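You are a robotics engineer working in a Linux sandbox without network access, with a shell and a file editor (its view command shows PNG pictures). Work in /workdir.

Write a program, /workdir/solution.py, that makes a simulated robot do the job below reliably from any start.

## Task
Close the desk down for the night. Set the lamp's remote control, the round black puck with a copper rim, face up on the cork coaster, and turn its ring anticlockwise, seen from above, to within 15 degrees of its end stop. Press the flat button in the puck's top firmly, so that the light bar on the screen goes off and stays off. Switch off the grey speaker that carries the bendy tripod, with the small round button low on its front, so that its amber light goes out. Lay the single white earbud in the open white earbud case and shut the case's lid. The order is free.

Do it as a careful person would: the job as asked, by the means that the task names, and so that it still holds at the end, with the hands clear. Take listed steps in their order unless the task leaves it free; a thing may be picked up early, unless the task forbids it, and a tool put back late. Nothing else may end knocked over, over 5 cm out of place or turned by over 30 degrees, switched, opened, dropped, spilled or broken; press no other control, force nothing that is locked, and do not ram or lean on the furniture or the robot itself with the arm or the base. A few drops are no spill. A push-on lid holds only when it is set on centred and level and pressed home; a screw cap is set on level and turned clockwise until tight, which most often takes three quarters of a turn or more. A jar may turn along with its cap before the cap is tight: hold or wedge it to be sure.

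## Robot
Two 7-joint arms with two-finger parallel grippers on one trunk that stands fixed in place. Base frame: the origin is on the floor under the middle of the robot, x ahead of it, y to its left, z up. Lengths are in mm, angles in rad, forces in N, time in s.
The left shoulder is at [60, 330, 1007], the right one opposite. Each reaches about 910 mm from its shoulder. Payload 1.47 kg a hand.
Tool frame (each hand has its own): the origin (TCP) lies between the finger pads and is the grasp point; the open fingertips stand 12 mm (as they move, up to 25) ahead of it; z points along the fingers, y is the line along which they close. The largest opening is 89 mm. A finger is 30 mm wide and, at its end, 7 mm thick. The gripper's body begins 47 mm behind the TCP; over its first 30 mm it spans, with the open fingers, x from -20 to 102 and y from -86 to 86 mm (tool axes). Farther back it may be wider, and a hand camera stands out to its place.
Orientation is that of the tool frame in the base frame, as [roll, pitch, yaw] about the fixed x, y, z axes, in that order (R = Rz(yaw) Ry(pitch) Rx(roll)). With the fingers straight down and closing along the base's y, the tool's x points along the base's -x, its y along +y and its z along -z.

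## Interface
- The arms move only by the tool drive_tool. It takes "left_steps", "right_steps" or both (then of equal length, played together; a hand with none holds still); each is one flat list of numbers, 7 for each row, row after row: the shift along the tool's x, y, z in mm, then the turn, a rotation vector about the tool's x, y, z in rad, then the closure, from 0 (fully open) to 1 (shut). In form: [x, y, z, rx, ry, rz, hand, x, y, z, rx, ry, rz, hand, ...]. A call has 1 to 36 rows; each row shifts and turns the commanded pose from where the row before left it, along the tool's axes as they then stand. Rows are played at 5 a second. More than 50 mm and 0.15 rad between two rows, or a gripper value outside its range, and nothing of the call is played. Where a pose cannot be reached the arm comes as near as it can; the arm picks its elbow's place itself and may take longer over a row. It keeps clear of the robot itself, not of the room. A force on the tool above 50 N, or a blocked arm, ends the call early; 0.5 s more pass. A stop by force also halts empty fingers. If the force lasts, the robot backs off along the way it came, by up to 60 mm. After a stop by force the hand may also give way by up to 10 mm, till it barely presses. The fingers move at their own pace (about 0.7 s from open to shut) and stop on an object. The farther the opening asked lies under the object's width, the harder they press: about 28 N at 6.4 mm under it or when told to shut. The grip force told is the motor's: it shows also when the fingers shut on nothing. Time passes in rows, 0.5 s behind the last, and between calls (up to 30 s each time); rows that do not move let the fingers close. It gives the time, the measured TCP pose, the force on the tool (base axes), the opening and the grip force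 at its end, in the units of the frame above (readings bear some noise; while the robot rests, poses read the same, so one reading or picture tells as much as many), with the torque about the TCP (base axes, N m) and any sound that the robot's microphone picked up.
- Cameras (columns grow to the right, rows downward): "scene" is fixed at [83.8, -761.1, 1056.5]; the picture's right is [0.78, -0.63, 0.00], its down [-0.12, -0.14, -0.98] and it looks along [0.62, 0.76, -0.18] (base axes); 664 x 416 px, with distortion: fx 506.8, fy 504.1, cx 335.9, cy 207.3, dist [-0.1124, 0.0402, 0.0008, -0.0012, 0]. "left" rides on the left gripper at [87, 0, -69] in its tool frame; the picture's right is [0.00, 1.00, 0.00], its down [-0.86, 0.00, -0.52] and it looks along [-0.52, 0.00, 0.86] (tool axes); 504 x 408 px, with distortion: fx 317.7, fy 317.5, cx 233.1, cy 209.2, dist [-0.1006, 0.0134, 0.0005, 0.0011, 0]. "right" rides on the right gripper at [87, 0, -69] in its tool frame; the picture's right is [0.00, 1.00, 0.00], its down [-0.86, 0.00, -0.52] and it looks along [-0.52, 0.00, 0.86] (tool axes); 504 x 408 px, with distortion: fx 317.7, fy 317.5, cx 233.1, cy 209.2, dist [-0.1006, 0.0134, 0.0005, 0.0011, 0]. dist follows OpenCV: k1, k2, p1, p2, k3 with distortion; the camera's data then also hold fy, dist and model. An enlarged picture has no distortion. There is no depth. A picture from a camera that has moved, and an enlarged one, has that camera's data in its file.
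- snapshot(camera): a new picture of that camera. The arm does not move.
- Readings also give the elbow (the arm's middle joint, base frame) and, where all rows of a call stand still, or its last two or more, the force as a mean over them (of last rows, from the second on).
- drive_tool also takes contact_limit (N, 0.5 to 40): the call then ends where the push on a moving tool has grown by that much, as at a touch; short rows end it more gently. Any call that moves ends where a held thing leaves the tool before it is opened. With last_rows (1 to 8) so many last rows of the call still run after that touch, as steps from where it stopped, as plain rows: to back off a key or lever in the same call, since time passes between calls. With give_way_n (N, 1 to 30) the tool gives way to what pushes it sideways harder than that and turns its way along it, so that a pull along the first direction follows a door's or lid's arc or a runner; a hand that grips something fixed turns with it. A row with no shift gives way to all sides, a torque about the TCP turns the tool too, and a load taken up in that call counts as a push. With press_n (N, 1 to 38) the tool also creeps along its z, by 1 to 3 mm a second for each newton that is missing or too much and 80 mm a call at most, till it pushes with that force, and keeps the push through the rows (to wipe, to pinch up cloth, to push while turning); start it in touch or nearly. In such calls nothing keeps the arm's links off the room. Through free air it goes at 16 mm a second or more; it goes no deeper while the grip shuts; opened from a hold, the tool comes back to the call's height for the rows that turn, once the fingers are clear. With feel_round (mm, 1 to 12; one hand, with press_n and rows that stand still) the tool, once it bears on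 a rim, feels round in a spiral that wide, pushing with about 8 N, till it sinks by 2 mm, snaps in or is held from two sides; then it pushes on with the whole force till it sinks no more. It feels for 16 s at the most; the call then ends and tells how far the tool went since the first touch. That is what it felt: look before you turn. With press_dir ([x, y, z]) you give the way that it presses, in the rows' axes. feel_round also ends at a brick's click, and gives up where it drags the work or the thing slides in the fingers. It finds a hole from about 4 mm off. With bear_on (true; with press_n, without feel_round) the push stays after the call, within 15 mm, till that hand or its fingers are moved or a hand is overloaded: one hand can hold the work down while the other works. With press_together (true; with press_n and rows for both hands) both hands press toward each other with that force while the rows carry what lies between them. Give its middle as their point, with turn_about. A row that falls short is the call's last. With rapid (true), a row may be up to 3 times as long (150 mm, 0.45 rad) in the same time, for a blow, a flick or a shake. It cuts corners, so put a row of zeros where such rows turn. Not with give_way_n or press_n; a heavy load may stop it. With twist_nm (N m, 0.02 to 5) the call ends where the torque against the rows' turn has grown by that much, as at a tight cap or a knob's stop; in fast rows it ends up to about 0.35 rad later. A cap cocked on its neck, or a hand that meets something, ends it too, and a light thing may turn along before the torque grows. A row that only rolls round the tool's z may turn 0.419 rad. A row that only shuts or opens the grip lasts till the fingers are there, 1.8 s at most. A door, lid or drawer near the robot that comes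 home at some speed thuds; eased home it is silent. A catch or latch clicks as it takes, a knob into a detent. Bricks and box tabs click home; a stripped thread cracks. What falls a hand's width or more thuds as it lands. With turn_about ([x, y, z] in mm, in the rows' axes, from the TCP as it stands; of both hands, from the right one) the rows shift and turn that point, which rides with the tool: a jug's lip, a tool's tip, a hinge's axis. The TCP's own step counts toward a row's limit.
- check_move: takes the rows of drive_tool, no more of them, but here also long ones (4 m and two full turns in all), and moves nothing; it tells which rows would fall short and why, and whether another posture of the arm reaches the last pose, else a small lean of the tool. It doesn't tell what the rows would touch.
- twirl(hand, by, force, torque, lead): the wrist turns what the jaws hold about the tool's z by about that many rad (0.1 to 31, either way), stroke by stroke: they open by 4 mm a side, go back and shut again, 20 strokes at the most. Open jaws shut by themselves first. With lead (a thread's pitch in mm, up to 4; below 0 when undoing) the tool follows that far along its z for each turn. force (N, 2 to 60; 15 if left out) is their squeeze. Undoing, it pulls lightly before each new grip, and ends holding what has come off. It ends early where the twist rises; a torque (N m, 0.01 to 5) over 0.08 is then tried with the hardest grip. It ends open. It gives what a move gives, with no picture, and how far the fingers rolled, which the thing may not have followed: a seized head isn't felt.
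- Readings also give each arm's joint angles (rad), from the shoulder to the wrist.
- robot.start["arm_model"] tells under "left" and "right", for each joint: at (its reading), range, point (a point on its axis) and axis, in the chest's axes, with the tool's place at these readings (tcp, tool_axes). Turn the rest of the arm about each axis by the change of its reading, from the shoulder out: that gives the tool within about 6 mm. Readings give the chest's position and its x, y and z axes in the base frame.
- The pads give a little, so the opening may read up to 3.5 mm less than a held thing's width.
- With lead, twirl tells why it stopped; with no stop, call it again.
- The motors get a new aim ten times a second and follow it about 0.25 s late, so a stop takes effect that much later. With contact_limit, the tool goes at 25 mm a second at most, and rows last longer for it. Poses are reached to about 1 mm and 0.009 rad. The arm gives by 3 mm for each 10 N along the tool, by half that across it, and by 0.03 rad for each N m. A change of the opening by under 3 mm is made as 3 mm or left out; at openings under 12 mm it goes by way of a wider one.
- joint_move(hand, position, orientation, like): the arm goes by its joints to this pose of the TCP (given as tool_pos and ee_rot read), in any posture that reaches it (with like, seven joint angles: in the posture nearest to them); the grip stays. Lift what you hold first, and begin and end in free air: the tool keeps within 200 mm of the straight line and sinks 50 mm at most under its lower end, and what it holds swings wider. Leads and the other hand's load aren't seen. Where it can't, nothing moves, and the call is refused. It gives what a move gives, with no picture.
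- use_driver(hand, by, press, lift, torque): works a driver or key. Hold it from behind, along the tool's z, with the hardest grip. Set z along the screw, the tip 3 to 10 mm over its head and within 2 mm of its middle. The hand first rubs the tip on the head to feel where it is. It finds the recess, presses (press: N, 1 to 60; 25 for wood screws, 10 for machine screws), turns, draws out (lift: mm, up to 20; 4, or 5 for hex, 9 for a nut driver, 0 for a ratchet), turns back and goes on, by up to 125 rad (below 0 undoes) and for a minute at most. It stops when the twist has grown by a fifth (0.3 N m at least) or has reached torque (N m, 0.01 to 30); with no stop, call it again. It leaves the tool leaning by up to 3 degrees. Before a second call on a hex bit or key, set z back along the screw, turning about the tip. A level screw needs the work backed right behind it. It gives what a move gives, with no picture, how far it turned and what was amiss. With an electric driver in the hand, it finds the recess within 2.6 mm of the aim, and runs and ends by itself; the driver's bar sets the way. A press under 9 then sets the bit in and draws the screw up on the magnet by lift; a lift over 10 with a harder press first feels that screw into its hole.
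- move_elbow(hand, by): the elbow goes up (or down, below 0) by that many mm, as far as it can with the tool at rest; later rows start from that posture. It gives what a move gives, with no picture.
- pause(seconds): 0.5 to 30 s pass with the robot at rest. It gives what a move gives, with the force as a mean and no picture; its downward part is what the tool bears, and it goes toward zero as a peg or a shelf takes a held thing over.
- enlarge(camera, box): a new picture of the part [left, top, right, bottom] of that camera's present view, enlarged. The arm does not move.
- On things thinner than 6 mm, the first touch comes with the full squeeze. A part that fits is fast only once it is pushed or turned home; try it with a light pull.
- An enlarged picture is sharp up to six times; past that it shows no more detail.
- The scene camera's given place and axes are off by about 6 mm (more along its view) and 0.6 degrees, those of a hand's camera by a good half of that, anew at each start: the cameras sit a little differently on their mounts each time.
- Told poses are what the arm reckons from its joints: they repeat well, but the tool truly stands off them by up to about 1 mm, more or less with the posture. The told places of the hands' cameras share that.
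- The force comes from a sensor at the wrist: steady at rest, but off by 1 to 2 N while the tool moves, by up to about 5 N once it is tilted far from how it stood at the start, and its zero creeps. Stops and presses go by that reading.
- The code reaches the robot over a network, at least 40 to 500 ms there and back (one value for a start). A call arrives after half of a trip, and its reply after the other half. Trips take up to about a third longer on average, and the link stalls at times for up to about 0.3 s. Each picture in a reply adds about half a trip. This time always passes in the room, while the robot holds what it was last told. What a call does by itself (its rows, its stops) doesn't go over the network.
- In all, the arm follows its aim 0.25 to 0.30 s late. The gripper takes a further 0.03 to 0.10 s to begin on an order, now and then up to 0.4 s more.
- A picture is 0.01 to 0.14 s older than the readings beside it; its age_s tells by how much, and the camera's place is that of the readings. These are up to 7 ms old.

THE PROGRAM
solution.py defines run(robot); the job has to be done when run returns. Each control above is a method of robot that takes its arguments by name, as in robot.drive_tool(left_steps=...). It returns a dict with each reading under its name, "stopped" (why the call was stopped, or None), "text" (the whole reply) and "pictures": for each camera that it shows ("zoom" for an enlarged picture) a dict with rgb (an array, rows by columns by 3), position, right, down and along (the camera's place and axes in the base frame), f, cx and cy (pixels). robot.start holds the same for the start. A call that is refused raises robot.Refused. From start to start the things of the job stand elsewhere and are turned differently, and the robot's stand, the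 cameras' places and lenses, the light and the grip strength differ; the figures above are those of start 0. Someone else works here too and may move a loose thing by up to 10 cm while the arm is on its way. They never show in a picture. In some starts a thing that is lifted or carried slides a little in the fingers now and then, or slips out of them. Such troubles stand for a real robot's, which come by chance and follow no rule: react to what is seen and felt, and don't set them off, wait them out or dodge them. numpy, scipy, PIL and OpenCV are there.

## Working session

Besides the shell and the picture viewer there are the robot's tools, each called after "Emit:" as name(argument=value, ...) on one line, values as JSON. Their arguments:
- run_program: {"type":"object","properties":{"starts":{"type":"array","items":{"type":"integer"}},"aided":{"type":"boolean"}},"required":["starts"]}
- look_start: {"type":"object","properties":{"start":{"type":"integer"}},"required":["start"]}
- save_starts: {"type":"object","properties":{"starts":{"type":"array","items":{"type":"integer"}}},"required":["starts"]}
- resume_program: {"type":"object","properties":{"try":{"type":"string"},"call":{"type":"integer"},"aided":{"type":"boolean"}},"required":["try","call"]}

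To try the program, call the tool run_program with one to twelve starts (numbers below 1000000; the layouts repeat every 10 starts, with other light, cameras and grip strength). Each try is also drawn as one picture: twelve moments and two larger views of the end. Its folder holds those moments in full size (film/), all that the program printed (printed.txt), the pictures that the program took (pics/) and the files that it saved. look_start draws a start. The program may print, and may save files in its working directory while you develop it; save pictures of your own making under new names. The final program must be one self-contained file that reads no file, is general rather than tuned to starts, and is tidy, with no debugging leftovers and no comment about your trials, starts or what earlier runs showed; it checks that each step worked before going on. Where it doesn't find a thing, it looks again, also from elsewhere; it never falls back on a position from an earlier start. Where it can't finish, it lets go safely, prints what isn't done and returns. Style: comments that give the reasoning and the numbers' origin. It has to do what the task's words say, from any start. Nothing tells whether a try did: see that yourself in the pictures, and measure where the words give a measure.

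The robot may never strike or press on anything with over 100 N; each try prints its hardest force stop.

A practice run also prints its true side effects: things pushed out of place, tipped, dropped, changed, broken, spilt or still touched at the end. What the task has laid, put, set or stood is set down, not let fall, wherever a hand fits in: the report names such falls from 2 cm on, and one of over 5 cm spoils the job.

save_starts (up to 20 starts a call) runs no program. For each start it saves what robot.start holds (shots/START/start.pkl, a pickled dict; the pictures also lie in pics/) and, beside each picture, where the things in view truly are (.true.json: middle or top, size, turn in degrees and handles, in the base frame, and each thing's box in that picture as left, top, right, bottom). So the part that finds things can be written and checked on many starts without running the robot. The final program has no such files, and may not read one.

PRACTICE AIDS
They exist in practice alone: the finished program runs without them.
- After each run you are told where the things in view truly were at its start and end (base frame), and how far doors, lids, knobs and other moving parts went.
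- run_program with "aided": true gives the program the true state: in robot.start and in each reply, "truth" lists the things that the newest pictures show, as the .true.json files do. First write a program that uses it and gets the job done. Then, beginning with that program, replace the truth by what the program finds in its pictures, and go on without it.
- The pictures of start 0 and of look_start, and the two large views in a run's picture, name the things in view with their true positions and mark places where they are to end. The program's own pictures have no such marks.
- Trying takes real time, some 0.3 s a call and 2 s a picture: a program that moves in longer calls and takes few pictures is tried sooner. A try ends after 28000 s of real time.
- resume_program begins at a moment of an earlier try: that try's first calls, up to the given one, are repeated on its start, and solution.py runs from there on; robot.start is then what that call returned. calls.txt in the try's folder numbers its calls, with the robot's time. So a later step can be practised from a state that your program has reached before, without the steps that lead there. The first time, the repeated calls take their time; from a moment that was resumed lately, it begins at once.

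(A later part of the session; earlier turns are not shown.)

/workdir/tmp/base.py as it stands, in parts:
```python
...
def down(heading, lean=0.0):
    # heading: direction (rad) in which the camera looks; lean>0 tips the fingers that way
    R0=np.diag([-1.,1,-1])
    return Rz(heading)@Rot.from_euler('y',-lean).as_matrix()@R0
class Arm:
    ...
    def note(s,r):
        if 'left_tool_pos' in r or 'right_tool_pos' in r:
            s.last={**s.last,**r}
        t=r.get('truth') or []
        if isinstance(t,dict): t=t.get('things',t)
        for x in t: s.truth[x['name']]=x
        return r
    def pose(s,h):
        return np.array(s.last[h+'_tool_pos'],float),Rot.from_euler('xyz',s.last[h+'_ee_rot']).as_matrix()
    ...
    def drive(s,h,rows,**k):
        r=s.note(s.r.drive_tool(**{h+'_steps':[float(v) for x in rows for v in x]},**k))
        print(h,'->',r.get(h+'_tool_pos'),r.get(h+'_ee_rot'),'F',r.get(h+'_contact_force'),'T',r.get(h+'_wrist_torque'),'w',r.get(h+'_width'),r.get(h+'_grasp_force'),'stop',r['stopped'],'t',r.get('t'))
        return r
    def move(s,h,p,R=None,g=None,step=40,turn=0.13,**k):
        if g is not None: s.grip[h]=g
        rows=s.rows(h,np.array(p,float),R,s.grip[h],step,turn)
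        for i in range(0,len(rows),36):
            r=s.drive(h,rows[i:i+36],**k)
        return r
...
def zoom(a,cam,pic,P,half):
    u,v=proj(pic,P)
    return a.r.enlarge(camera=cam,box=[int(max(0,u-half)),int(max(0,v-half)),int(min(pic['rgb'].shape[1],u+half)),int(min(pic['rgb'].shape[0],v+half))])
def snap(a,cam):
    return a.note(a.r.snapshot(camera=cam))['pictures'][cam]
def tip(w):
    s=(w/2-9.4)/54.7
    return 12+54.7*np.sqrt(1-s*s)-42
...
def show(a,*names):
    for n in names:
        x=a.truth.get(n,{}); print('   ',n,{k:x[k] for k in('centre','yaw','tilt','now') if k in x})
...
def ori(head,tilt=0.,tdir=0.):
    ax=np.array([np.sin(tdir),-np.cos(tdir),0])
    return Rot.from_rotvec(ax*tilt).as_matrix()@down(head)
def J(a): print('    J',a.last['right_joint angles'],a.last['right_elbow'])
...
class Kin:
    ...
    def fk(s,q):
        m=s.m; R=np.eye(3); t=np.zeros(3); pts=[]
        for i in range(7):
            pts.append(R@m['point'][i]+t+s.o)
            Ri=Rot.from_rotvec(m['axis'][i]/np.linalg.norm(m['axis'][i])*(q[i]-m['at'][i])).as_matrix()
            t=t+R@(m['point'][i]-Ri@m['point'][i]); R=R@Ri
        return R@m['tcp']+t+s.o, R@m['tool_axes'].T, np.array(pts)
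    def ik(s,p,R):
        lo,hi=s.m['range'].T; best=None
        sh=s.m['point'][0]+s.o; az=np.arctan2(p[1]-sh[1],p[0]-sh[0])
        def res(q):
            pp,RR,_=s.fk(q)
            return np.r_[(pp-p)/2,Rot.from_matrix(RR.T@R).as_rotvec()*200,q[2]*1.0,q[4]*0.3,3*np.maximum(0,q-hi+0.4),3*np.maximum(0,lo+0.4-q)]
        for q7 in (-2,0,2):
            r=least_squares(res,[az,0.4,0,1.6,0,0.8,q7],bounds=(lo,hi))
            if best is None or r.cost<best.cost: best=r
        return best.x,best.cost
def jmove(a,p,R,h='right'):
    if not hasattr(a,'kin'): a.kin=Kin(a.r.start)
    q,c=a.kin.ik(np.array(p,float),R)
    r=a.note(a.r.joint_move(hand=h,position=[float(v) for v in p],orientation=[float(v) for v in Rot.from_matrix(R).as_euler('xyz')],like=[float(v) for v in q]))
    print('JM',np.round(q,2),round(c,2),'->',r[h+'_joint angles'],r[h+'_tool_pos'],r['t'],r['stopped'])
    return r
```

Emit:
run_program(starts=[0], aided=true)

```text
start 0: the program ran to its end; ended at 50 s after 46 calls; force stops 0; side effects: none; picture: runs/007_start0/film.png
truly, at the start (base frame, mm): lamp controller middle [560.0, -120.0, 771.0], turned -90.0 degrees; coaster middle [570.0, 20.0, 766.0], turned -90.0 degrees; brightness ring middle [560.0, -120.0, 787.0], turned to 150.0 degrees (shut 0.0, open 180.0); lamp button middle [560.0, -120.0, 794.0], slid to -0.0 (shut 0.0, open 2.0); bench speaker power button middle [771.0, -368.0, 920.0], slid to -0.0 (shut 0.0, open 2.0); earbud middle [533.0, -199.0, 768.0], turned 68.0 degrees; earbud case middle [628.0, -354.0, 767.0], turned 173.0 degrees; earbud case lid middle [624.0, -386.0, 795.0], turned to 100.0 degrees (shut 0.0, open 105.0); paper towel middle [540.0, 177.0, 768.0], its own corners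 [[470.0, 132.0, 760.0], [490.0, 118.0, 784.0], [588.0, 108.0, 768.0], [569.0, 105.0, 763.0]], 53% lying open; menu key middle [683.0, 72.0, 774.0], slid to -0.0 (shut 0.0, open 1.0); second ctrl key middle [688.0, 44.0, 774.0], slid to -0.0 (shut 0.0, open 1.0); second alt key middle [678.0, 97.0, 774.0], slid to -0.0 (shut 0.0, open 1.0); left key middle [693.0, 17.0, 774.0], slid to -0.0 (shut 0.0, open 1.0); down key middle [697.0, -2.0, 774.0], slid to -0.0 (shut 0.0, open 1.0); second shift key middle [706.0, 55.0, 775.0], slid to -0.0 (shut 0.0, open 1.0); slash key middle [701.0, 85.0, 775.0], slid to -0.0 (shut 0.0, open 1.0)
truly, at the end (base frame, mm): lamp controller middle [560.0, -120.0, 771.0], turned -90.0 degrees; coaster middle [570.0, 20.0, 766.0], turned -90.0 degrees; brightness ring middle [560.0, -120.0, 787.0], turned to 150.0 degrees (shut 0.0, open 180.0); lamp button middle [560.0, -120.0, 794.0], slid to -0.0 (shut 0.0, open 2.0); bench speaker power button middle [775.0, -381.0, 921.0], slid to -0.0 (shut 0.0, open 2.0); earbud middle [533.0, -199.0, 768.0], turned 68.0 degrees; earbud case middle [628.0, -354.0, 767.0], turned 173.0 degrees; earbud case lid middle [624.0, -386.0, 795.0], turned to 100.0 degrees (shut 0.0, open 105.0); spare thin lead middle [802.0, -333.0, 782.0]; stylus box lid middle [825.0, -335.0, 798.0], turned to -0.0 degrees (shut 0.0, open 150.0); stylus box middle [824.0, -335.0, 785.0], turned -136.0 degrees; bench speaker middle [885.0, -359.0, 1035.0], turned -107.0 degrees; bench speaker stand middle [868.0, -338.0, 829.0], turned -107.0 degrees; usb charger middle [788.0, -195.0, 778.0], turned -146.0 degrees; charging cable middle [550.0, -393.0, 713.0]; side tripod leg end middle [825.0, -473.0, 1149.0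], turned to -0.0 degrees (shut 0.0, open 60.0)
truly, parts that move: brightness ring turns from 0 (shut) to 180 (open) degrees: 150 at the start, 150 to 150 on the way, 150 at the end; lamp button slides from 0 (shut) to 2 (open) mm: -0 at the start, -0 to -0 on the way, -0 at the end; bench speaker power button slides from 0 (shut) to 2 (open) mm: -0 at the start, -0 to -0 on the way, -0 at the end; earbud case lid turns from 0 (shut) to 105 (open) degrees: 100 at the start, 100 to 100 on the way, 100 at the end; menu key slides from 0 (shut) to 1 (open) mm: -0 at the start, -0 to -0 on the way, -0 at the end; second ctrl key slides from 0 (shut) to 1 (open) mm: -0 at the start, -0 to -0 on the way, -0 at the end; second alt key slides from 0 (shut) to 1 (open) mm: -0 at the start, -0 to -0 on the way, -0 at the end; left key slides from 0 (shut) to 1 (open) mm: -0 at the start, -0 to -0 on the way, -0 at the end
330.1, 1100.7] [3.142, 0.0, -3.141] F [-0.1, 0.1, 0.1] T [-0.03, 0.0, 0.0] w 88.8 0.2 stop None t 3.3
JM [ 0.07 -0.5   0.01  2.49 -0.07  0.62  0.12] 0.0 -> [0.065, -0.504, 0.017, 2.491, -0.061, 0.616, 0.126] [500.2, -299.5, 1049.8] 7.2 None
JM [ 0.26  0.41 -0.01  2.35  0.67 -0.91 -0.24] 0.02 -> [0.281, 0.407, -0.035, 2.356, 0.66, -0.895, -0.232] [653.0, -331.9, 950.2] 9.9 None
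right -> [653.2, -332.1, 950.2] [3.138, -1.225, -0.298] F [0.4, 1.4, -0.5] T [-0.09, -0.05, -0.16] w 0.0 22.8 stop None t 11.4
right -> [737.4, -357.3, 914.0] [3.135, -1.226, -0.29] F [0.2, 1.3, -0.1] T [-0.06, -0.02, -0.14] w 0.0 22.7 stop None t 13.0
[0.4, 1.3, -0.3]
0 depth -4.69 [0.4, 1.3, -0.4] None 
1 depth -4.01 [0.3, 1.4, -0.4] None 
2 depth -4.01 [0.2, 1.4, -0.3] None 
3 depth -2.57 [0.3, 1.4, -0.3] None 
4 depth -2.57 [0.3, 1.4, -0.2] None 
5 depth -2.57 [0.2, 1.4, -0.2] None 
6 depth -1.38 [0.3, 1.5, -0.2] None 
7 depth -1.40 [0.2, 1.5, -0.2] None 
8 depth -1.38 [0.2, 1.4, -0.2] None [([771.0, -368.0, 920.0], -0.0), ([812.0, -441.0, 1155.0], -0.0)]
9 depth -0.37 [0.1, 1.3, -0.3] None [([775.0, -377.0, 921.0], -0.0), ([822.0, -462.0, 1151.0], -0.0)]
10 depth -0.37 [0.1, 1.3, -0.3] None [([775.0, -381.0, 921.0], -0.0), ([825.0, -473.0, 1149.0], -0.0)]
11 depth -0.37 [0.1, 1.3, -0.3] None [([775.0, -381.0, 921.0], -0.0), ([825.0, -473.0, 1149.0], -0.0)]
12 depth 0.68 [0.2, 1.4, -0.2] None [([775.0, -381.0, 921.0], -0.0), ([825.0, -473.0, 1149.0], -0.0)]
13 depth 0.68 [0.1, 1.3, -0.2] None [([775.0, -381.0, 921.0], -0.0), ([825.0, -473.0, 1149.0], -0.0)]
14 depth 1.37 [0.0, 1.3, -0.3] None [([775.0, -381.0, 921.0], -0.0), ([825.0, -473.0, 1149.0], -0.0)]
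15 depth 1.37 [0.0, 1.3, -0.3] None [([775.0, -381.0, 921.0], -0.0), ([825.0, -473.0, 1149.0], -0.0)]
16 depth 2.96 [0.2, 1.3, -0.4] None [([775.0, -381.0, 921.0], -0.0), ([825.0, -473.0, 1149.0], -0.0)]
17 depth 2.93 [0.2, 1.3, -0.4] None [([775.0, -381.0, 921.0], -0.0), ([825.0, -473.0, 1149.0], -0.0)]
18 depth 2.96 [0.2, 1.2, -0.4] None [([775.0, -381.0, 921.0], -0.0), ([825.0, -473.0, 1149.0], -0.0)]
19 depth 3.68 [0.2, 1.6, -0.3] None [([775.0, -381.0, 921.0], -0.0), ([825.0, -473.0, 1149.0], -0.0)]
20 depth 3.65 [0.1, 1.5, -0.3] None [([775.0, -381.0, 921.0], -0.0), ([825.0, -473.0, 1149.0], -0.0)]
21 depth 3.65 [0.2, 1.5, -0.3] None [([775.0, -381.0, 921.0], -0.0), ([825.0, -473.0, 1149.0], -0.0)]
right -> [653.1, -331.8, 949.6] [-3.133, -1.218, -0.3] F [0.1, 1.3, 0.1] T [-0.06, 0.01, -0.16] w 0.0 22.7 stop None t 49.6
```

```bash
cd /workdir; cat tmp/base.py > solution.py; cat >> solution.py <<'E'
def run(robot):
    a=Arm(robot); T=a.truth; H='right'; d=np.radians; a.grip[H]=1
    def st():
        snap(a,'scene'); print('   ',[(T[k]['centre'],T[k].get('now')) for k in ('bench speaker power button','side tripod leg end') if k in T])
    snap(a,H)
    b=np.array(T['bench speaker power button']['handles'][0])
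    n=np.array([0.956,-0.292,0]); rt=np.array([-0.292,-0.956,0]); R=ori(d(180-17),d(70),d(-17))
    edge=R@np.array([15,0,23.9])
    a.move(H,b-edge-n*30+rt*65+[0,0,30],R)
    a.move(H,b-edge+n*25+rt*65+[0,0,30],R); st()
    a.move(H,b-edge+n*25+rt*25+[0,0,30],R,contact_limit=1.5,step=1.5); st()
    a.move(H,b-edge+n*25+rt*70+[0,0,30],R,step=5); st()
    robot.pause(seconds=3); st()
    a.move(H,b-edge-n*40+rt*70+[0,0,30],R); snap(a,H)
    b=np.array(T['bench speaker power button']['handles'][0])
    a.move(H,b-edge-n*10,R)
    r=a.move(H,b-edge+n*6,R,contact_limit=4,step=2); print(r.get('heard')); st()
    a.move(H,b-n*120+[0,0,30],R,1.0); snap(a,H); st()
    print('.'*1400)
E
```

```text
(no output)
```

Emit:
resume_program(try="007_start0", call=4, aided=true)

```text
start 0: the program ran to its end; ended at 33 s after 18 calls; force stops 0; side effects: none; picture: runs/008_start0/film.png
truly, at the start (base frame, mm): lamp controller middle [560.0, -120.0, 771.0], turned -90.0 degrees; coaster middle [570.0, 20.0, 766.0], turned -90.0 degrees; brightness ring middle [560.0, -120.0, 787.0], turned to 150.0 degrees (shut 0.0, open 180.0); lamp button middle [560.0, -120.0, 794.0], slid to -0.0 (shut 0.0, open 2.0); bench speaker power button middle [771.0, -368.0, 920.0], slid to -0.0 (shut 0.0, open 2.0); earbud middle [533.0, -199.0, 768.0], turned 68.0 degrees; earbud case middle [628.0, -354.0, 767.0], turned 173.0 degrees; earbud case lid middle [624.0, -386.0, 795.0], turned to 100.0 degrees (shut 0.0, open 105.0); paper towel middle [540.0, 177.0, 768.0], its own corners [[470.0, 132.0, 760.0], [490.0, 118.0, 784.0], [588.0, 108.0, 768.0], [569.0, 105.0, 763.0]], 53% lying open; menu key middle [683.0, 72.0, 774.0], slid to -0.0 (shut 0.0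, open 1.0); second ctrl key middle [688.0, 44.0, 774.0], slid to -0.0 (shut 0.0, open 1.0); second alt key middle [678.0, 97.0, 774.0], slid to -0.0 (shut 0.0, open 1.0); left key middle [693.0, 17.0, 774.0], slid to -0.0 (shut 0.0, open 1.0); down key middle [697.0, -2.0, 774.0], slid to -0.0 (shut 0.0, open 1.0); second shift key middle [706.0, 55.0, 775.0], slid to -0.0 (shut 0.0, open 1.0); slash key middle [701.0, 85.0, 775.0], slid to -0.0 (shut 0.0, open 1.0)
truly, at the end (base frame, mm): lamp controller middle [560.0, -120.0, 771.0], turned -90.0 degrees; coaster middle [570.0, 20.0, 766.0], turned -90.0 degrees; brightness ring middle [560.0, -120.0, 787.0], turned to 150.0 degrees (shut 0.0, open 180.0); lamp button middle [560.0, -120.0, 794.0], slid to -0.0 (shut 0.0, open 2.0); bench speaker power button middle [776.0, -380.0, 921.0], slid to -0.0 (shut 0.0, open 2.0); earbud middle [533.0, -199.0, 768.0], turned 68.0 degrees; earbud case middle [628.0, -354.0, 767.0], turned 173.0 degrees; earbud case lid middle [624.0, -386.0, 795.0], turned to 100.0 degrees (shut 0.0, open 105.0); spare thin lead middle [802.0, -334.0, 782.0]; stylus box lid middle [825.0, -335.0, 798.0], turned to -0.0 degrees (shut 0.0, open 150.0); stylus box middle [824.0, -335.0, 785.0], turned -136.0 degrees; bench speaker middle [885.0, -358.0, 1035.0], turned -107.0 degrees; usb charger middle [788.0, -195.0, 778.0], turned -146.0 degrees; bench speaker stand middle [868.0, -338.0, 829.0], turned -107.0 degrees; charging cable middle [550.0, -393.0, 713.0]; side tripod leg end middle [825.0, -470.0, 1149.0], turned to -0.0 degrees (shut 0.0, open 60.0)
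truly, parts that move: brightness ring turns from 0 (shut) to 180 (open) degrees: 150 at the start, 150 to 150 on the way, 150 at the end; lamp button slides from 0 (shut) to 2 (open) mm: -0 at the start, -0 to -0 on the way, -0 at the end; bench speaker power button slides from 0 (shut) to 2 (open) mm: -0 at the start, -0 to -0 on the way, -0 at the end; earbud case lid turns from 0 (shut) to 105 (open) degrees: 100 at the start, 100 to 100 on the way, 100 at the end; menu key slides from 0 (shut) to 1 (open) mm: -0 at the start, -0 to -0 on the way, -0 at the end; second ctrl key slides from 0 (shut) to 1 (open) mm: -0 at the start, -0 to -0 on the way, -0 at the end; second alt key slides from 0 (shut) to 1 (open) mm: -0 at the start, -0 to -0 on the way, -0 at the end; left key slides from 0 (shut) to 1 (open) mm: -0 at the start, -0 to -0 on the way, -0 at the end
 by as much as was asked; the commanded pose now lies on the row's line, as far along as the tool got t 18.3
    [([770.0, -367.0, 920.0], -0.0), ([811.0, -440.0, 1155.0], -0.0)]
right -> [745.3, -433.7, 943.6] [-3.134, -1.217, -0.304] F [0.1, 1.6, -0.3] T [-0.09, -0.05, -0.19] w 0.0 22.3 stop None t 20.6
    [([770.0, -367.0, 920.0], -0.0), ([811.0, -439.0, 1155.0], -0.0)]
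    [([770.0, -367.0, 920.0], -0.0), ([811.0, -439.0, 1155.0], -0.0)]
right -> [682.7, -414.2, 944.5] [3.142, -1.227, -0.295] F [0.6, 1.3, -0.1] T [-0.06, -0.01, -0.17] w 0.0 22.7 stop None t 25.9
right -> [731.0, -354.8, 913.1] [-3.138, -1.22, -0.3] F [0.3, 1.3, -0.8] T [-0.09, -0.08, -0.18] w 0.0 22.8 stop None t 27.8
right -> [746.1, -359.3, 914.6] [-3.136, -1.218, -0.302] F [0.1, 1.3, -0.2] T [-0.06, -0.03, -0.15] w 0.0 22.6 stop None t 30.3
click
    [([775.0, -378.0, 921.0], -0.0), ([823.0, -466.0, 1150.0], -0.0)]
right -> [651.8, -332.0, 949.5] [3.138, -1.225, -0.293] F [0.1, 1.6, -0.5] T [-0.1, -0.06, -0.19] w 0.0 22.7 stop None t 31.9
    [([776.0, -380.0, 921.0], -0.0), ([825.0, -470.0, 1149.0], -0.0)]
........................................................................................................................................................................................................................................................................................................................................................................................................................................................................................................................................................................................................................................................................................................................................................................................................................................................................................................................................................................................................................................................................................................................................................................................................................................................................................................................................................................................................................................................
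```

```bash
cd /workdir; d=$(ls -d runs/* | tail -1); cut -c1-170 $d/printed.txt | grep -v '^\.\.\.'
```

```text
right -> [694.2, -411.9, 943.9] [3.134, -1.223, -0.29] F [0.0, 1.3, -0.1] T [-0.05, -0.02, -0.13] w 0.0 22.4 stop None t 13.0
right -> [747.0, -428.8, 944.0] [-3.136, -1.216, -0.304] F [0.2, 1.3, -0.1] T [-0.06, -0.03, -0.15] w 0.0 22.7 stop None t 14.2
    [([771.0, -368.0, 920.0], -0.0), ([812.0, -441.0, 1155.0], -0.0)]
right -> [752.9, -408.1, 944.1] [3.138, -1.225, -0.295] F [0.3, 1.2, -0.4] T [-0.08, -0.03, -0.16] w 0.0 22.7 stop stopped in row 16 (right hand): the force on the tool c
    [([770.0, -367.0, 920.0], -0.0), ([811.0, -440.0, 1155.0], -0.0)]
right -> [745.3, -433.7, 943.6] [-3.134, -1.217, -0.304] F [0.1, 1.6, -0.3] T [-0.09, -0.05, -0.19] w 0.0 22.3 stop None t 20.6
    [([770.0, -367.0, 920.0], -0.0), ([811.0, -439.0, 1155.0], -0.0)]
    [([770.0, -367.0, 920.0], -0.0), ([811.0, -439.0, 1155.0], -0.0)]
right -> [682.7, -414.2, 944.5] [3.142, -1.227, -0.295] F [0.6, 1.3, -0.1] T [-0.06, -0.01, -0.17] w 0.0 22.7 stop None t 25.9
right -> [731.0, -354.8, 913.1] [-3.138, -1.22, -0.3] F [0.3, 1.3, -0.8] T [-0.09, -0.08, -0.18] w 0.0 22.8 stop None t 27.8
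right -> [746.1, -359.3, 914.6] [-3.136, -1.218, -0.302] F [0.1, 1.3, -0.2] T [-0.06, -0.03, -0.15] w 0.0 22.6 stop None t 30.3
click
    [([775.0, -378.0, 921.0], -0.0), ([823.0, -466.0, 1150.0], -0.0)]
right -> [651.8, -332.0, 949.5] [3.138, -1.225, -0.293] F [0.1, 1.6, -0.5] T [-0.1, -0.06, -0.19] w 0.0 22.7 stop None t 31.9
    [([776.0, -380.0, 921.0], -0.0), ([825.0, -470.0, 1149.0], -0.0)]
```

```bash
cd /workdir; cat tmp/base.py > solution.py; cat >> solution.py <<'E'
def run(robot):
    a=Arm(robot); T=a.truth; H='right'; d=np.radians; a.grip[H]=1
    def st():
        snap(a,'scene'); print('   ',[(T[k]['centre'],T[k].get('now')) for k in ('bench speaker power button','side tripod leg end') if k in T])
    snap(a,H)
    b=np.array(T['bench speaker power button']['handles'][0])
    n=np.array([0.956,-0.292,0]); l=np.array([0.292,0.956,0]); R=ori(d(180-17),d(70),d(-17))
    edge=R@np.array([15,0,23.9])
    for k in range(2):
        b=np.array(T['bench speaker power button']['handles'][0])
        a.move(H,b-edge-n*15-l*7,R)
        a.move(H,b-edge-n*5-l*7,R)
        v=R.T@(n+l)*1.2; w=R.T@(-n*2+l*1)
        r=a.drive(H,[[*v,0,0,0,1]]*9+[[*w,0,0,0,1]]*2,contact_limit=5,last_rows=2); print(r.get('heard')); st()
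        robot.pause(seconds=2); st()
        a.move(H,b-n*120+[0,0,30],R,1.0); snap(a,H)
E
```

```text
(no output)
```

Emit:
resume_program(try="007_start0", call=4, aided=true)

```text
start 0: the program ran to its end; ended at 32 s after 17 calls; force stops 0; side effects: none; picture: runs/009_start0/film.png
truly, at the start (base frame, mm): lamp controller middle [560.0, -120.0, 771.0], turned -90.0 degrees; coaster middle [570.0, 20.0, 766.0], turned -90.0 degrees; brightness ring middle [560.0, -120.0, 787.0], turned to 150.0 degrees (shut 0.0, open 180.0); lamp button middle [560.0, -120.0, 794.0], slid to -0.0 (shut 0.0, open 2.0); bench speaker power button middle [771.0, -368.0, 920.0], slid to -0.0 (shut 0.0, open 2.0); earbud middle [533.0, -199.0, 768.0], turned 68.0 degrees; earbud case middle [628.0, -354.0, 767.0], turned 173.0 degrees; earbud case lid middle [624.0, -386.0, 795.0], turned to 100.0 degrees (shut 0.0, open 105.0); paper towel middle [540.0, 177.0, 768.0], its own corners [[470.0, 132.0, 760.0], [490.0, 118.0, 784.0], [588.0, 108.0, 768.0], [569.0, 105.0, 763.0]], 53% lying open; menu key middle [683.0, 72.0, 774.0], slid to -0.0 (shut 0.0, open 1.0); second ctrl key middle [688.0, 44.0, 774.0], slid to -0.0 (shut 0.0, open 1.0); second alt key middle [678.0, 97.0, 774.0], slid to -0.0 (shut 0.0, open 1.0); left key middle [693.0, 17.0, 774.0], slid to -0.0 (shut 0.0, open 1.0); down key middle [697.0, -2.0, 774.0], slid to -0.0 (shut 0.0, open 1.0); second shift key middle [706.0, 55.0, 775.0], slid to -0.0 (shut 0.0, open 1.0); slash key middle [701.0, 85.0, 775.0], slid to -0.0 (shut 0.0, open 1.0)
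truly, at the end (base frame, mm): lamp controller middle [560.0, -120.0, 771.0], turned -90.0 degrees; coaster middle [570.0, 20.0, 766.0], turned -90.0 degrees; brightness ring middle [560.0, -120.0, 787.0], turned to 150.0 degrees (shut 0.0, open 180.0); lamp button middle [560.0, -120.0, 794.0], slid to -0.0 (shut 0.0, open 2.0); bench speaker power button middle [775.0, -381.0, 921.0], slid to -0.0 (shut 0.0, open 2.0); earbud middle [533.0, -199.0, 768.0], turned 68.0 degrees; earbud case middle [628.0, -354.0, 767.0], turned 173.0 degrees; earbud case lid middle [624.0, -386.0, 795.0], turned to 100.0 degrees (shut 0.0, open 105.0); spare thin lead middle [802.0, -334.0, 782.0]; stylus box lid middle [825.0, -336.0, 798.0], turned to -0.0 degrees (shut 0.0, open 150.0); stylus box middle [824.0, -335.0, 785.0], turned -136.0 degrees; bench speaker middle [885.0, -359.0, 1035.0], turned -107.0 degrees; bench speaker stand middle [869.0, -338.0, 829.0], turned -107.0 degrees; usb charger middle [788.0, -195.0, 778.0], turned -146.0 degrees; charging cable middle [550.0, -393.0, 713.0]; side tripod leg end middle [825.0, -471.0, 1149.0], turned to -0.0 degrees (shut 0.0, open 60.0)
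truly, parts that move: brightness ring turns from 0 (shut) to 180 (open) degrees: 150 at the start, 150 to 150 on the way, 150 at the end; lamp button slides from 0 (shut) to 2 (open) mm: -0 at the start, -0 to -0 on the way, -0 at the end; bench speaker power button slides from 0 (shut) to 2 (open) mm: -0 at the start, -0 to 1.3 on the way, -0 at the end; earbud case lid turns from 0 (shut) to 105 (open) degrees: 100 at the start, 100 to 100 on the way, 100 at the end; menu key slides from 0 (shut) to 1 (open) mm: -0 at the start, -0 to -0 on the way, -0 at the end; second ctrl key slides from 0 (shut) to 1 (open) mm: -0 at the start, -0 to -0 on the way, -0 at the end; second alt key slides from 0 (shut) to 1 (open) mm: -0 at the start, -0 to -0 on the way, -0 at the end; left key slides from 0 (shut) to 1 (open) mm: -0 at the start, -0 to -0 on the way, -0 at the end
right -> [726.1, -361.7, 914.3] [3.138, -1.225, -0.293] F [0.2, 1.2, -0.4] T [-0.05, -0.04, -0.14] w 0.0 22.4 stop None t 13.1
right -> [734.6, -363.9, 913.6] [-3.136, -1.216, -0.302] F [0.4, 1.3, -0.4] T [-0.08, -0.05, -0.16] w 0.0 22.7 stop None t 14.0
right -> [743.9, -353.1, 913.2] [-3.135, -1.216, -0.302] F [0.2, 1.3, -0.4] T [-0.08, -0.06, -0.15] w 0.0 22.7 stop None t 16.9
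click
    [([775.0, -381.0, 921.0], -0.0), ([825.0, -471.0, 1149.0], -0.0)]
    [([775.0, -381.0, 921.0], -0.0), ([825.0, -471.0, 1149.0], -0.0)]
right -> [653.3, -332.8, 949.4] [3.142, -1.225, -0.3] F [0.3, 1.4, -0.6] T [-0.1, -0.06, -0.18] w 0.0 22.6 stop None t 21.5
right -> [730.1, -374.3, 915.6] [3.142, -1.227, -0.295] F [0.1, 1.6, -0.4] T [-0.11, -0.06, -0.2] w 0.0 22.2 stop None t 23.1
right -> [738.8, -376.6, 915.5] [-3.133, -1.218, -0.304] F [0.2, 1.5, -0.2] T [-0.08, -0.03, -0.19] w 0.0 22.8 stop None t 24.0
right -> [748.6, -366.5, 915.4] [-3.131, -1.22, -0.305] F [-1.0, 1.1, 0.2] T [-0.08, -0.05, -0.18] w 0.0 22.0 stop None t 27.5
click
    [([776.0, -381.0, 921.0], 1.1), ([825.0, -471.0, 1149.0], -0.0)]
    [([776.0, -381.0, 921.0], 1.0), ([825.0, -471.0, 1149.0], -0.0)]
right -> [657.4, -344.7, 951.2] [3.128, -1.217, -0.283] F [0.3, 1.2, -0.4] T [-0.07, -0.03, -0.17] w 0.0 22.2 stop None t 32.1
```

```bash
cd /workdir; cat tmp/base.py > solution.py; cat >> solution.py <<'E'
def run(robot):
    a=Arm(robot); T=a.truth; H='right'; d=np.radians; a.grip[H]=1
    def st():
        snap(a,'scene'); print('   ',[(T[k]['centre'],T[k].get('now')) for k in ('bench speaker power button','side tripod leg end') if k in T])
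    snap(a,H)
    b=np.array(T['bench speaker power button']['handles'][0])
    n=np.array([0.956,-0.292,0]); l=np.array([0.292,0.956,0]); R=ori(d(180-17),d(70),d(-17))
    edge=R@np.array([15,0,23.9])
    a.move(H,b-edge-n*15-l*7,R)
    a.move(H,b-edge-n*3-l*7,R)
    v=R.T@(0.7*n+1.6*l); w=R.T@(-n*2+l*1)
    for k in range(10):
        r=a.note(robot.drive_tool(right_steps=[*map(float,v),0,0,0,1]))
        p,Rm=a.pose(H); e=p+Rm@np.array([15,0,23.9])-b
        print('%.1f %.1f'%(e@n,e@l),r['right_contact_force'],r.get('heard'),end='')
        if r.get('heard'): break
        st()
    a.drive(H,[[*w,0,0,0,1]]*3); st()
    robot.pause(seconds=2); st()
    a.move(H,b-n*120+[0,0,30],R,1.0); snap(a,H)
E
```

```text
(no output)
```

Emit:
resume_program(try="007_start0", call=4, aided=true)

```text
start 0: the program ran to its end; ended at 32 s after 29 calls; force stops 0; side effects: none; picture: runs/010_start0/film.png
truly, at the start (base frame, mm): lamp controller middle [560.0, -120.0, 771.0], turned -90.0 degrees; coaster middle [570.0, 20.0, 766.0], turned -90.0 degrees; brightness ring middle [560.0, -120.0, 787.0], turned to 150.0 degrees (shut 0.0, open 180.0); lamp button middle [560.0, -120.0, 794.0], slid to -0.0 (shut 0.0, open 2.0); bench speaker power button middle [771.0, -368.0, 920.0], slid to -0.0 (shut 0.0, open 2.0); earbud middle [533.0, -199.0, 768.0], turned 68.0 degrees; earbud case middle [628.0, -354.0, 767.0], turned 173.0 degrees; earbud case lid middle [624.0, -386.0, 795.0], turned to 100.0 degrees (shut 0.0, open 105.0); paper towel middle [540.0, 177.0, 768.0], its own corners [[470.0, 132.0, 760.0], [490.0, 118.0, 784.0], [588.0, 108.0, 768.0], [569.0, 105.0, 763.0]], 53% lying open; menu key middle [683.0, 72.0, 774.0], slid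 to -0.0 (shut 0.0, open 1.0); second ctrl key middle [688.0, 44.0, 774.0], slid to -0.0 (shut 0.0, open 1.0); second alt key middle [678.0, 97.0, 774.0], slid to -0.0 (shut 0.0, open 1.0); left key middle [693.0, 17.0, 774.0], slid to -0.0 (shut 0.0, open 1.0); down key middle [697.0, -2.0, 774.0], slid to -0.0 (shut 0.0, open 1.0); second shift key middle [706.0, 55.0, 775.0], slid to -0.0 (shut 0.0, open 1.0); slash key middle [701.0, 85.0, 775.0], slid to -0.0 (shut 0.0, open 1.0)
truly, at the end (base frame, mm): lamp controller middle [560.0, -120.0, 771.0], turned -90.0 degrees; coaster middle [570.0, 20.0, 766.0], turned -90.0 degrees; brightness ring middle [560.0, -120.0, 787.0], turned to 150.0 degrees (shut 0.0, open 180.0); lamp button middle [560.0, -120.0, 794.0], slid to -0.0 (shut 0.0, open 2.0); bench speaker power button middle [776.0, -381.0, 921.0], slid to -0.0 (shut 0.0, open 2.0); earbud middle [533.0, -199.0, 768.0], turned 68.0 degrees; earbud case middle [628.0, -354.0, 767.0], turned 173.0 degrees; earbud case lid middle [624.0, -386.0, 795.0], turned to 100.0 degrees (shut 0.0, open 105.0); spare thin lead middle [802.0, -333.0, 782.0]; stylus box lid middle [825.0, -335.0, 798.0], turned to -0.0 degrees (shut 0.0, open 150.0); stylus box middle [824.0, -335.0, 785.0], turned -136.0 degrees; bench speaker middle [885.0, -359.0, 1035.0], turned -107.0 degrees; bench speaker stand middle [868.0, -338.0, 829.0], turned -107.0 degrees; usb charger middle [788.0, -195.0, 778.0], turned -146.0 degrees; charging cable middle [550.0, -393.0, 713.0]; side tripod leg end middle [825.0, -473.0, 1149.0], turned to -0.0 degrees (shut 0.0, open 60.0)
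truly, parts that move: brightness ring turns from 0 (shut) to 180 (open) degrees: 150 at the start, 150 to 150 on the way, 150 at the end; lamp button slides from 0 (shut) to 2 (open) mm: -0 at the start, -0 to -0 on the way, -0 at the end; bench speaker power button slides from 0 (shut) to 2 (open) mm: -0 at the start, -0 to 0.2 on the way, -0 at the end; earbud case lid turns from 0 (shut) to 105 (open) degrees: 100 at the start, 100 to 100 on the way, 100 at the end; menu key slides from 0 (shut) to 1 (open) mm: -0 at the start, -0 to -0 on the way, -0 at the end; second ctrl key slides from 0 (shut) to 1 (open) mm: -0 at the start, -0 to -0 on the way, -0 at the end; second alt key slides from 0 (shut) to 1 (open) mm: -0 at the start, -0 to -0 on the way, -0 at the end; left key slides from 0 (shut) to 1 (open) mm: -0 at the start, -0 to -0 on the way, -0 at the end
right -> [726.1, -361.7, 914.3] [3.138, -1.225, -0.293] F [0.2, 1.2, -0.4] T [-0.05, -0.04, -0.14] w 0.0 22.4 stop None t 13.1
right -> [736.2, -364.5, 913.7] [-3.136, -1.216, -0.302] F [0.4, 1.3, -0.3] T [-0.07, -0.04, -0.16] w 0.0 22.7 stop None t 14.0
-2.9 -5.0 [0.3, 1.4, -0.2] None    [([771.0, -368.0, 920.0], -0.0), ([812.0, -441.0, 1155.0], -0.0)]
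-2.1 -3.1 [0.5, 1.3, -0.3] None    [([771.0, -368.0, 920.0], -0.0), ([812.0, -441.0, 1155.0], -0.0)]
-1.6 -2.3 [0.3, 1.3, -0.4] None    [([771.0, -368.0, 920.0], -0.0), ([812.0, -441.0, 1155.0], -0.0)]
-0.8 -0.5 [0.3, 1.1, -0.5] None    [([771.0, -368.0, 920.0], -0.0), ([812.0, -441.0, 1155.0], -0.0)]
-0.4 1.1 [-0.3, 1.1, -0.2] None    [([771.0, -369.0, 920.0], -0.0), ([813.0, -443.0, 1155.0], -0.0)]
0.8 3.3 [0.2, 1.2, -0.2] None    [([776.0, -381.0, 921.0], -0.0), ([825.0, -473.0, 1149.0], -0.0)]
1.1 4.2 [0.2, 1.2, -0.3] None    [([776.0, -381.0, 921.0], -0.0), ([825.0, -473.0, 1149.0], -0.0)]
1.8 6.0 [0.1, 1.4, -0.4] None    [([776.0, -381.0, 921.0], -0.0), ([825.0, -473.0, 1149.0], -0.0)]
2.7 8.0 [0.3, 1.2, -0.4] None    [([776.0, -381.0, 921.0], -0.0), ([825.0, -473.0, 1149.0], -0.0)]
3.6 8.7 [0.3, 1.3, -0.2] None    [([776.0, -381.0, 921.0], -0.0), ([825.0, -473.0, 1149.0], -0.0)]
right -> [742.7, -346.6, 913.3] [-3.135, -1.217, -0.302] F [0.4, 1.2, -0.3] T [-0.08, -0.04, -0.15] w 0.0 22.9 stop None t 27.5
    [([776.0, -381.0, 921.0], -0.0), ([825.0, -473.0, 1149.0], -0.0)]
    [([776.0, -381.0, 921.0], -0.0), ([825.0, -473.0, 1149.0], -0.0)]
right -> [652.9, -331.8, 949.3] [-3.14, -1.225, -0.302] F [0.3, 1.3, -0.3] T [-0.08, -0.03, -0.17] w 0.0 22.3 stop None t 32.1
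```

```bash
cd /workdir; cat tmp/base.py > solution.py; cat >> solution.py <<'E'
def run(robot):
    a=Arm(robot); T=a.truth; H='right'; d=np.radians; a.grip[H]=0.57
    def st():
        snap(a,'scene'); print('   ',[(T[k]['centre'],T[k].get('now')) for k in ('bench speaker power button','side tripod leg end') if k in T])
    snap(a,H)
    b=np.array(T['bench speaker power button']['handles'][0])
    n=np.array([0.956,-0.292,0]); l=np.array([0.292,0.956,0]); R=ori(d(180+13),d(80),d(13))
    jmove(a,b-R[:,2]*130,R)
    a.move(H,b-R[:,2]*130,R); w=a.last['right_width']; snap(a,H)
    sg=np.sign(R[:,1]@l); loc=np.array([11,sg*w/2,tip(w)]); edge=R@loc
    def rep(r):
        p,Rm=a.pose(H); e=p+Rm@loc-b
        print('%.1f %.1f'%(e@n,e@l),r['right_contact_force'],r.get('heard'),r['stopped'] and 'STOP',end=''); st()
    a.move(H,b-edge-n*35-l*8,R)
    r=a.move(H,b-edge-n*5-l*8,R,step=10); snap(a,H)
    r=a.move(H,b-edge-n*5+l*6,R,step=1,contact_limit=1.5); rep(r); snap(a,H)
    v=R.T@(1.2*n+0.15*l)
    for k in range(9):
        r=a.note(robot.drive_tool(right_steps=[*map(float,v),0,0,0,0.57])); rep(r)
        if r.get('heard'): break
    snap(a,H)
    r=a.drive(H,[[*(R.T@(-n*3+0.3*l)),0,0,0,0.57]]*3); rep(r)
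    r=a.drive(H,[[*(R.T@(-n*6-2*l)),0,0,0,0.57]]*4); rep(r)
    robot.pause(seconds=2); st()
    a.move(H,b-R[:,2]*130,R); snap(a,H)
E
```

```text
(no output)
```

Emit:
resume_program(try="007_start0", call=4, aided=true)

```text
start 0: the program ran to its end; ended at 37 s after 29 calls; force stops 0; side effects: none; picture: runs/011_start0/film.png
truly, at the start (base frame, mm): lamp controller middle [560.0, -120.0, 771.0], turned -90.0 degrees; coaster middle [570.0, 20.0, 766.0], turned -90.0 degrees; brightness ring middle [560.0, -120.0, 787.0], turned to 150.0 degrees (shut 0.0, open 180.0); lamp button middle [560.0, -120.0, 794.0], slid to -0.0 (shut 0.0, open 2.0); bench speaker power button middle [771.0, -368.0, 920.0], slid to -0.0 (shut 0.0, open 2.0); earbud middle [533.0, -199.0, 768.0], turned 68.0 degrees; earbud case middle [628.0, -354.0, 767.0], turned 173.0 degrees; earbud case lid middle [624.0, -386.0, 795.0], turned to 100.0 degrees (shut 0.0, open 105.0); paper towel middle [540.0, 177.0, 768.0], its own corners [[470.0, 132.0, 760.0], [490.0, 118.0, 784.0], [588.0, 108.0, 768.0], [569.0, 105.0, 763.0]], 53% lying open; menu key middle [683.0, 72.0, 774.0], slid to -0.0 (shut 0.0, open 1.0); second ctrl key middle [688.0, 44.0, 774.0], slid to -0.0 (shut 0.0, open 1.0); second alt key middle [678.0, 97.0, 774.0], slid to -0.0 (shut 0.0, open 1.0); left key middle [693.0, 17.0, 774.0], slid to -0.0 (shut 0.0, open 1.0); down key middle [697.0, -2.0, 774.0], slid to -0.0 (shut 0.0, open 1.0); second shift key middle [706.0, 55.0, 775.0], slid to -0.0 (shut 0.0, open 1.0); slash key middle [701.0, 85.0, 775.0], slid to -0.0 (shut 0.0, open 1.0)
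truly, at the end (base frame, mm): lamp controller middle [560.0, -120.0, 771.0], turned -90.0 degrees; coaster middle [570.0, 20.0, 766.0], turned -90.0 degrees; brightness ring middle [560.0, -120.0, 787.0], turned to 150.0 degrees (shut 0.0, open 180.0); lamp button middle [560.0, -120.0, 794.0], slid to -0.0 (shut 0.0, open 2.0); bench speaker power button middle [770.0, -367.0, 919.0], slid to -0.0 (shut 0.0, open 2.0); earbud middle [533.0, -199.0, 768.0], turned 68.0 degrees; earbud case middle [628.0, -354.0, 767.0], turned 173.0 degrees; earbud case lid middle [624.0, -386.0, 795.0], turned to 100.0 degrees (shut 0.0, open 105.0); spare thin lead middle [801.0, -332.0, 780.0]; stylus box lid middle [823.0, -333.0, 795.0], turned to -0.0 degrees (shut 0.0, open 150.0); charging cable middle [550.0, -393.0, 713.0]; stylus box middle [823.0, -333.0, 783.0], turned -136.0 degrees; bench speaker middle [876.0, -336.0, 1035.0], turned -107.0 degrees; bench speaker stand middle [866.0, -333.0, 828.0], turned -107.0 degrees; side tripod leg end middle [810.0, -438.0, 1156.0], turned to -0.0 degrees (shut 0.0, open 60.0); usb charger middle [788.0, -195.0, 778.0], turned -146.0 degrees
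truly, parts that move: brightness ring turns from 0 (shut) to 180 (open) degrees: 150 at the start, 150 to 150 on the way, 150 at the end; lamp button slides from 0 (shut) to 2 (open) mm: -0 at the start, -0 to -0 on the way, -0 at the end; bench speaker power button slides from 0 (shut) to 2 (open) mm: -0 at the start, -0 to 1 on the way, -0 at the end; earbud case lid turns from 0 (shut) to 105 (open) degrees: 100 at the start, 100 to 100 on the way, 100 at the end; menu key slides from 0 (shut) to 1 (open) mm: -0 at the start, -0 to -0 on the way, -0 at the end; second ctrl key slides from 0 (shut) to 1 (open) mm: -0 at the start, -0 to -0 on the way, -0 at the end; second alt key slides from 0 (shut) to 1 (open) mm: -0 at the start, -0 to -0 on the way, -0 at the end; left key slides from 0 (shut) to 1 (open) mm: -0 at the start, -0 to -0 on the way, -0 at the end
JM [-0.38  0.57 -0.    2.32 -0.65 -1.2   0.15] 0.02 -> [-0.386, 0.572, 0.007, 2.321, -0.648, -1.194, 0.147] [643.3, -396.1, 942.5] 14.3 None
right -> [643.3, -396.0, 942.5] [3.136, -1.396, 0.23] F [0.1, 1.3, 0.1] T [-0.02, 0.01, -0.15] w 38.0 0.0 stop None t 15.8
right -> [711.5, -387.8, 914.4] [3.14, -1.398, 0.232] F [-0.1, 1.5, 0.5] T [-0.05, 0.03, -0.2] w 38.0 0.1 stop None t 17.2
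right -> [740.7, -397.5, 912.2] [3.14, -1.396, 0.232] F [0.1, 1.3, 0.0] T [-0.03, -0.02, -0.15] w 38.0 0.0 stop None t 18.8
right -> [743.0, -387.5, 914.3] [3.14, -1.396, 0.232] F [0.1, 1.2, -0.1] T [-0.01, -0.03, -0.13] w 38.0 0.1 stop stopped in row 14 (right hand): the force on the tool changed by as much as was asked; the commanded pose now lies on the row's line, as far along as the tool got t 22.5
-5.5 2.3 [0.1, 1.2, -0.1] None STOP    [([770.0, -367.0, 920.0], -0.0), ([811.0, -440.0, 1155.0], -0.0)]
-4.1 2.7 [-0.4, 1.2, 0.1] None None    [([770.0, -367.0, 920.0], -0.0), ([811.0, -439.0, 1155.0], -0.0)]
-3.1 2.3 [0.1, 1.3, 0.1] None None    [([770.0, -367.0, 920.0], -0.0), ([811.0, -439.0, 1155.0], -0.0)]
-1.8 2.8 [0.0, 1.3, 0.0] None None    [([770.0, -367.0, 919.0], -0.0), ([810.0, -438.0, 1156.0], -0.0)]
-0.9 2.3 [0.0, 1.4, 0.3] None None    [([770.0, -367.0, 920.0], 0.0), ([810.0, -439.0, 1155.0], -0.0)]
0.2 2.9 [-1.0, 1.2, 0.1] click None    [([771.0, -367.0, 920.0], 0.9), ([811.0, -439.0, 1155.0], -0.0)]
right -> [741.0, -385.7, 913.9] [3.137, -1.394, 0.232] F [-0.2, -0.2, 0.0] T [-0.01, 0.02, -0.17] w 38.0 0.2 stop None t 30.8
-7.9 3.4 [-0.2, -0.2, 0.0] None None    [([770.0, -367.0, 919.0], -0.0), ([810.0, -438.0, 1156.0], -0.0)]
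right -> [715.5, -385.9, 914.1] [3.135, -1.397, 0.236] F [-0.1, 1.3, -0.4] T [-0.01, -0.08, -0.16] w 38.0 0.0 stop None t 32.6
-32.3 -4.2 [-0.1, 1.3, -0.4] None None    [([770.0, -367.0, 919.0], -0.0), ([810.0, -438.0, 1156.0], -0.0)]
    [([770.0, -367.0, 919.0], -0.0), ([810.0, -438.0, 1156.0], -0.0)]
right -> [643.3, -395.8, 942.5] [3.14, -1.394, 0.221] F [0.1, 1.3, 0.1] T [-0.03, 0.01, -0.14] w 38.0 0.1 stop None t 37.0
```

```bash
cd /workdir; python3 - <<'E'
s=open('tmp/base.py').read()
s=s.replace("""    if not hasattr(a,'kin'): a.kin=Kin(a.r.start)
    q,c=a.kin.ik(np.array(p,float),R)""","""    q,c=Kin(a.r.start,h).ik(np.array(p,float),R)""")
s=s.replace("""        for q7 in (-2,0,2):
            r=least_squares(res,[az,0.4""","""        az*=s.m['axis'][0][2]
        for q7 in (-2,0,2):
            r=least_squares(res,[az,0.4""")
open('tmp/base.py','w').write(s)
E
cat > tmp/t.py <<'E'
exec(open('tmp/base.py').read())
s=pickle.load(open('shots/0/start.pkl','rb')); K=Kin(s,'left'); d=np.radians
np.set_printoptions(precision=2,suppress=True)
for p,R in (([450,330,1000],ori(d(270),d(80),0)),([480,330,1000],ori(d(90),d(80),0)),([500,330,1030],ori(d(-90),d(75),0)),([450,330,1000],ori(d(-60),d(65),d(-30))),([450,330,1000],ori(d(-30),d(60),d(-30)))):
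    q,c=K.ik(np.array(p,float),R); print(p,q,round(c,2),K.fk(q)[2][[3,5]].round().tolist(),R@[-.516,0,.857],R@[87,0,-69])
E
python3 tmp/t.py
```

```text
[450, 330, 1000] [ 0.   -0.08  0.    3.14  0.   -1.32  1.57] 0.67 [[89.0, 330.0, 1303.0], [194.0, 330.0, 968.0]] [ 0.84 -0.52 -0.15] [-67.95  87.    11.98]
[480, 330, 1000] [ 0.   -0.01  0.    3.04  0.   -1.29 -1.57] 0.37 [[110.0, 330.0, 1300.0], [224.0, 330.0, 968.0]] [ 0.84  0.52 -0.15] [-67.95 -87.    11.98]
[500, 330, 1030] [ 0.   -0.26 -0.    2.99  0.   -0.9   1.57] 0.25 [[34.0, 330.0, 1303.0], [242.0, 330.0, 1020.0]] [ 0.83 -0.52 -0.22] [-66.65  87.    17.86]
[450, 330, 1000] [-0.2  -0.69 -0.04  2.87  1.6   0.66  0.6 ] 0.17 [[-83.0, 303.0, 1267.0], [234.0, 376.0, 1134.0]] [ 0.71 -0.71  0.04] [-59.98  84.86 -39.12]
[450, 330, 1000] [-0.69 -0.18  0.01  2.68 -1.62 -0.94 -2.38] 0.12 [[60.0, 329.0, 1305.0], [267.0, 496.0, 1076.0]] [ 0.87 -0.5   0.02] [-89.42  51.63 -40.84]
```

```bash
cd /workdir; cat tmp/base.py > solution.py; cat >> solution.py <<'E'
def run(robot):
    a=Arm(robot); T=a.truth; H='right'; d=np.radians
    a.move('left',[430,330,1100],g=1.0)
    jmove(a,[520,330,1050],ori(d(270),d(80),0),'left')
    c=np.array(T['lamp controller']['centre']); k=np.array(T['coaster']['centre'])
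    def lamp():
        snap(a,'left'); robot.enlarge(camera='left',box=[0,100,230,286])
    lamp()
    jmove(a,[c[0],c[1],880],down(d(120))); R=down(d(120))
    a.move(H,[c[0],c[1],781+17.5],R)
    a.grip[H]=1; r=a.drive(H,[[0]*6+[1]])
    a.move(H,[c[0],c[1],781+17.5+25],R)
    a.move(H,[k[0],k[1],781+17.5+25],R); J(a)
    r=a.move(H,[k[0],k[1],781+17.5+0],R,contact_limit=3,step=3)
    snap(a,H); show(a,'lamp controller','brightness ring','coaster')
    for n in (10,10,2,2):
        r=a.drive(H,[[0,0,0,0,0,-np.radians(7),1]]*n+[[0]*6+[1]]*2,press_n=6); J(a); print(r.get('heard'))
        snap(a,H); show(a,'lamp controller','brightness ring','coaster')
    a.grip[H]=0; r=a.drive(H,[[0]*6+[0]])
    a.move(H,[k[0],k[1],880],None)
    R=ori(d(180),d(25),0)
    jmove(a,[k[0]-40,k[1],900],R)
    a.move(H,[k[0]-40,k[1],900],R,1.0)
    zoom(a,H,snap(a,H),k+[0,0,30],110)
    lamp()
    e=R@np.array([-15,0,23.9]); top=np.array([k[0],k[1],802])
    a.move(H,top-e+[0,0,10],R)
    a.move(H,top-e+[0,0,2],R)
    for z in (0,-1,-2,-3,-4,-5,-6):
        r=a.move(H,top-e+[0,0,z],R); print(r.get('heard'),end='')
        snap(a,H); show(a,'lamp button')
    r=a.move(H,[k[0]-40,k[1],900],R); print(r.get('heard'))
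    zoom(a,H,snap(a,H),k+[0,0,30],110)
    lamp(); robot.pause(seconds=5); lamp()
E
```

```text
(no output)
```

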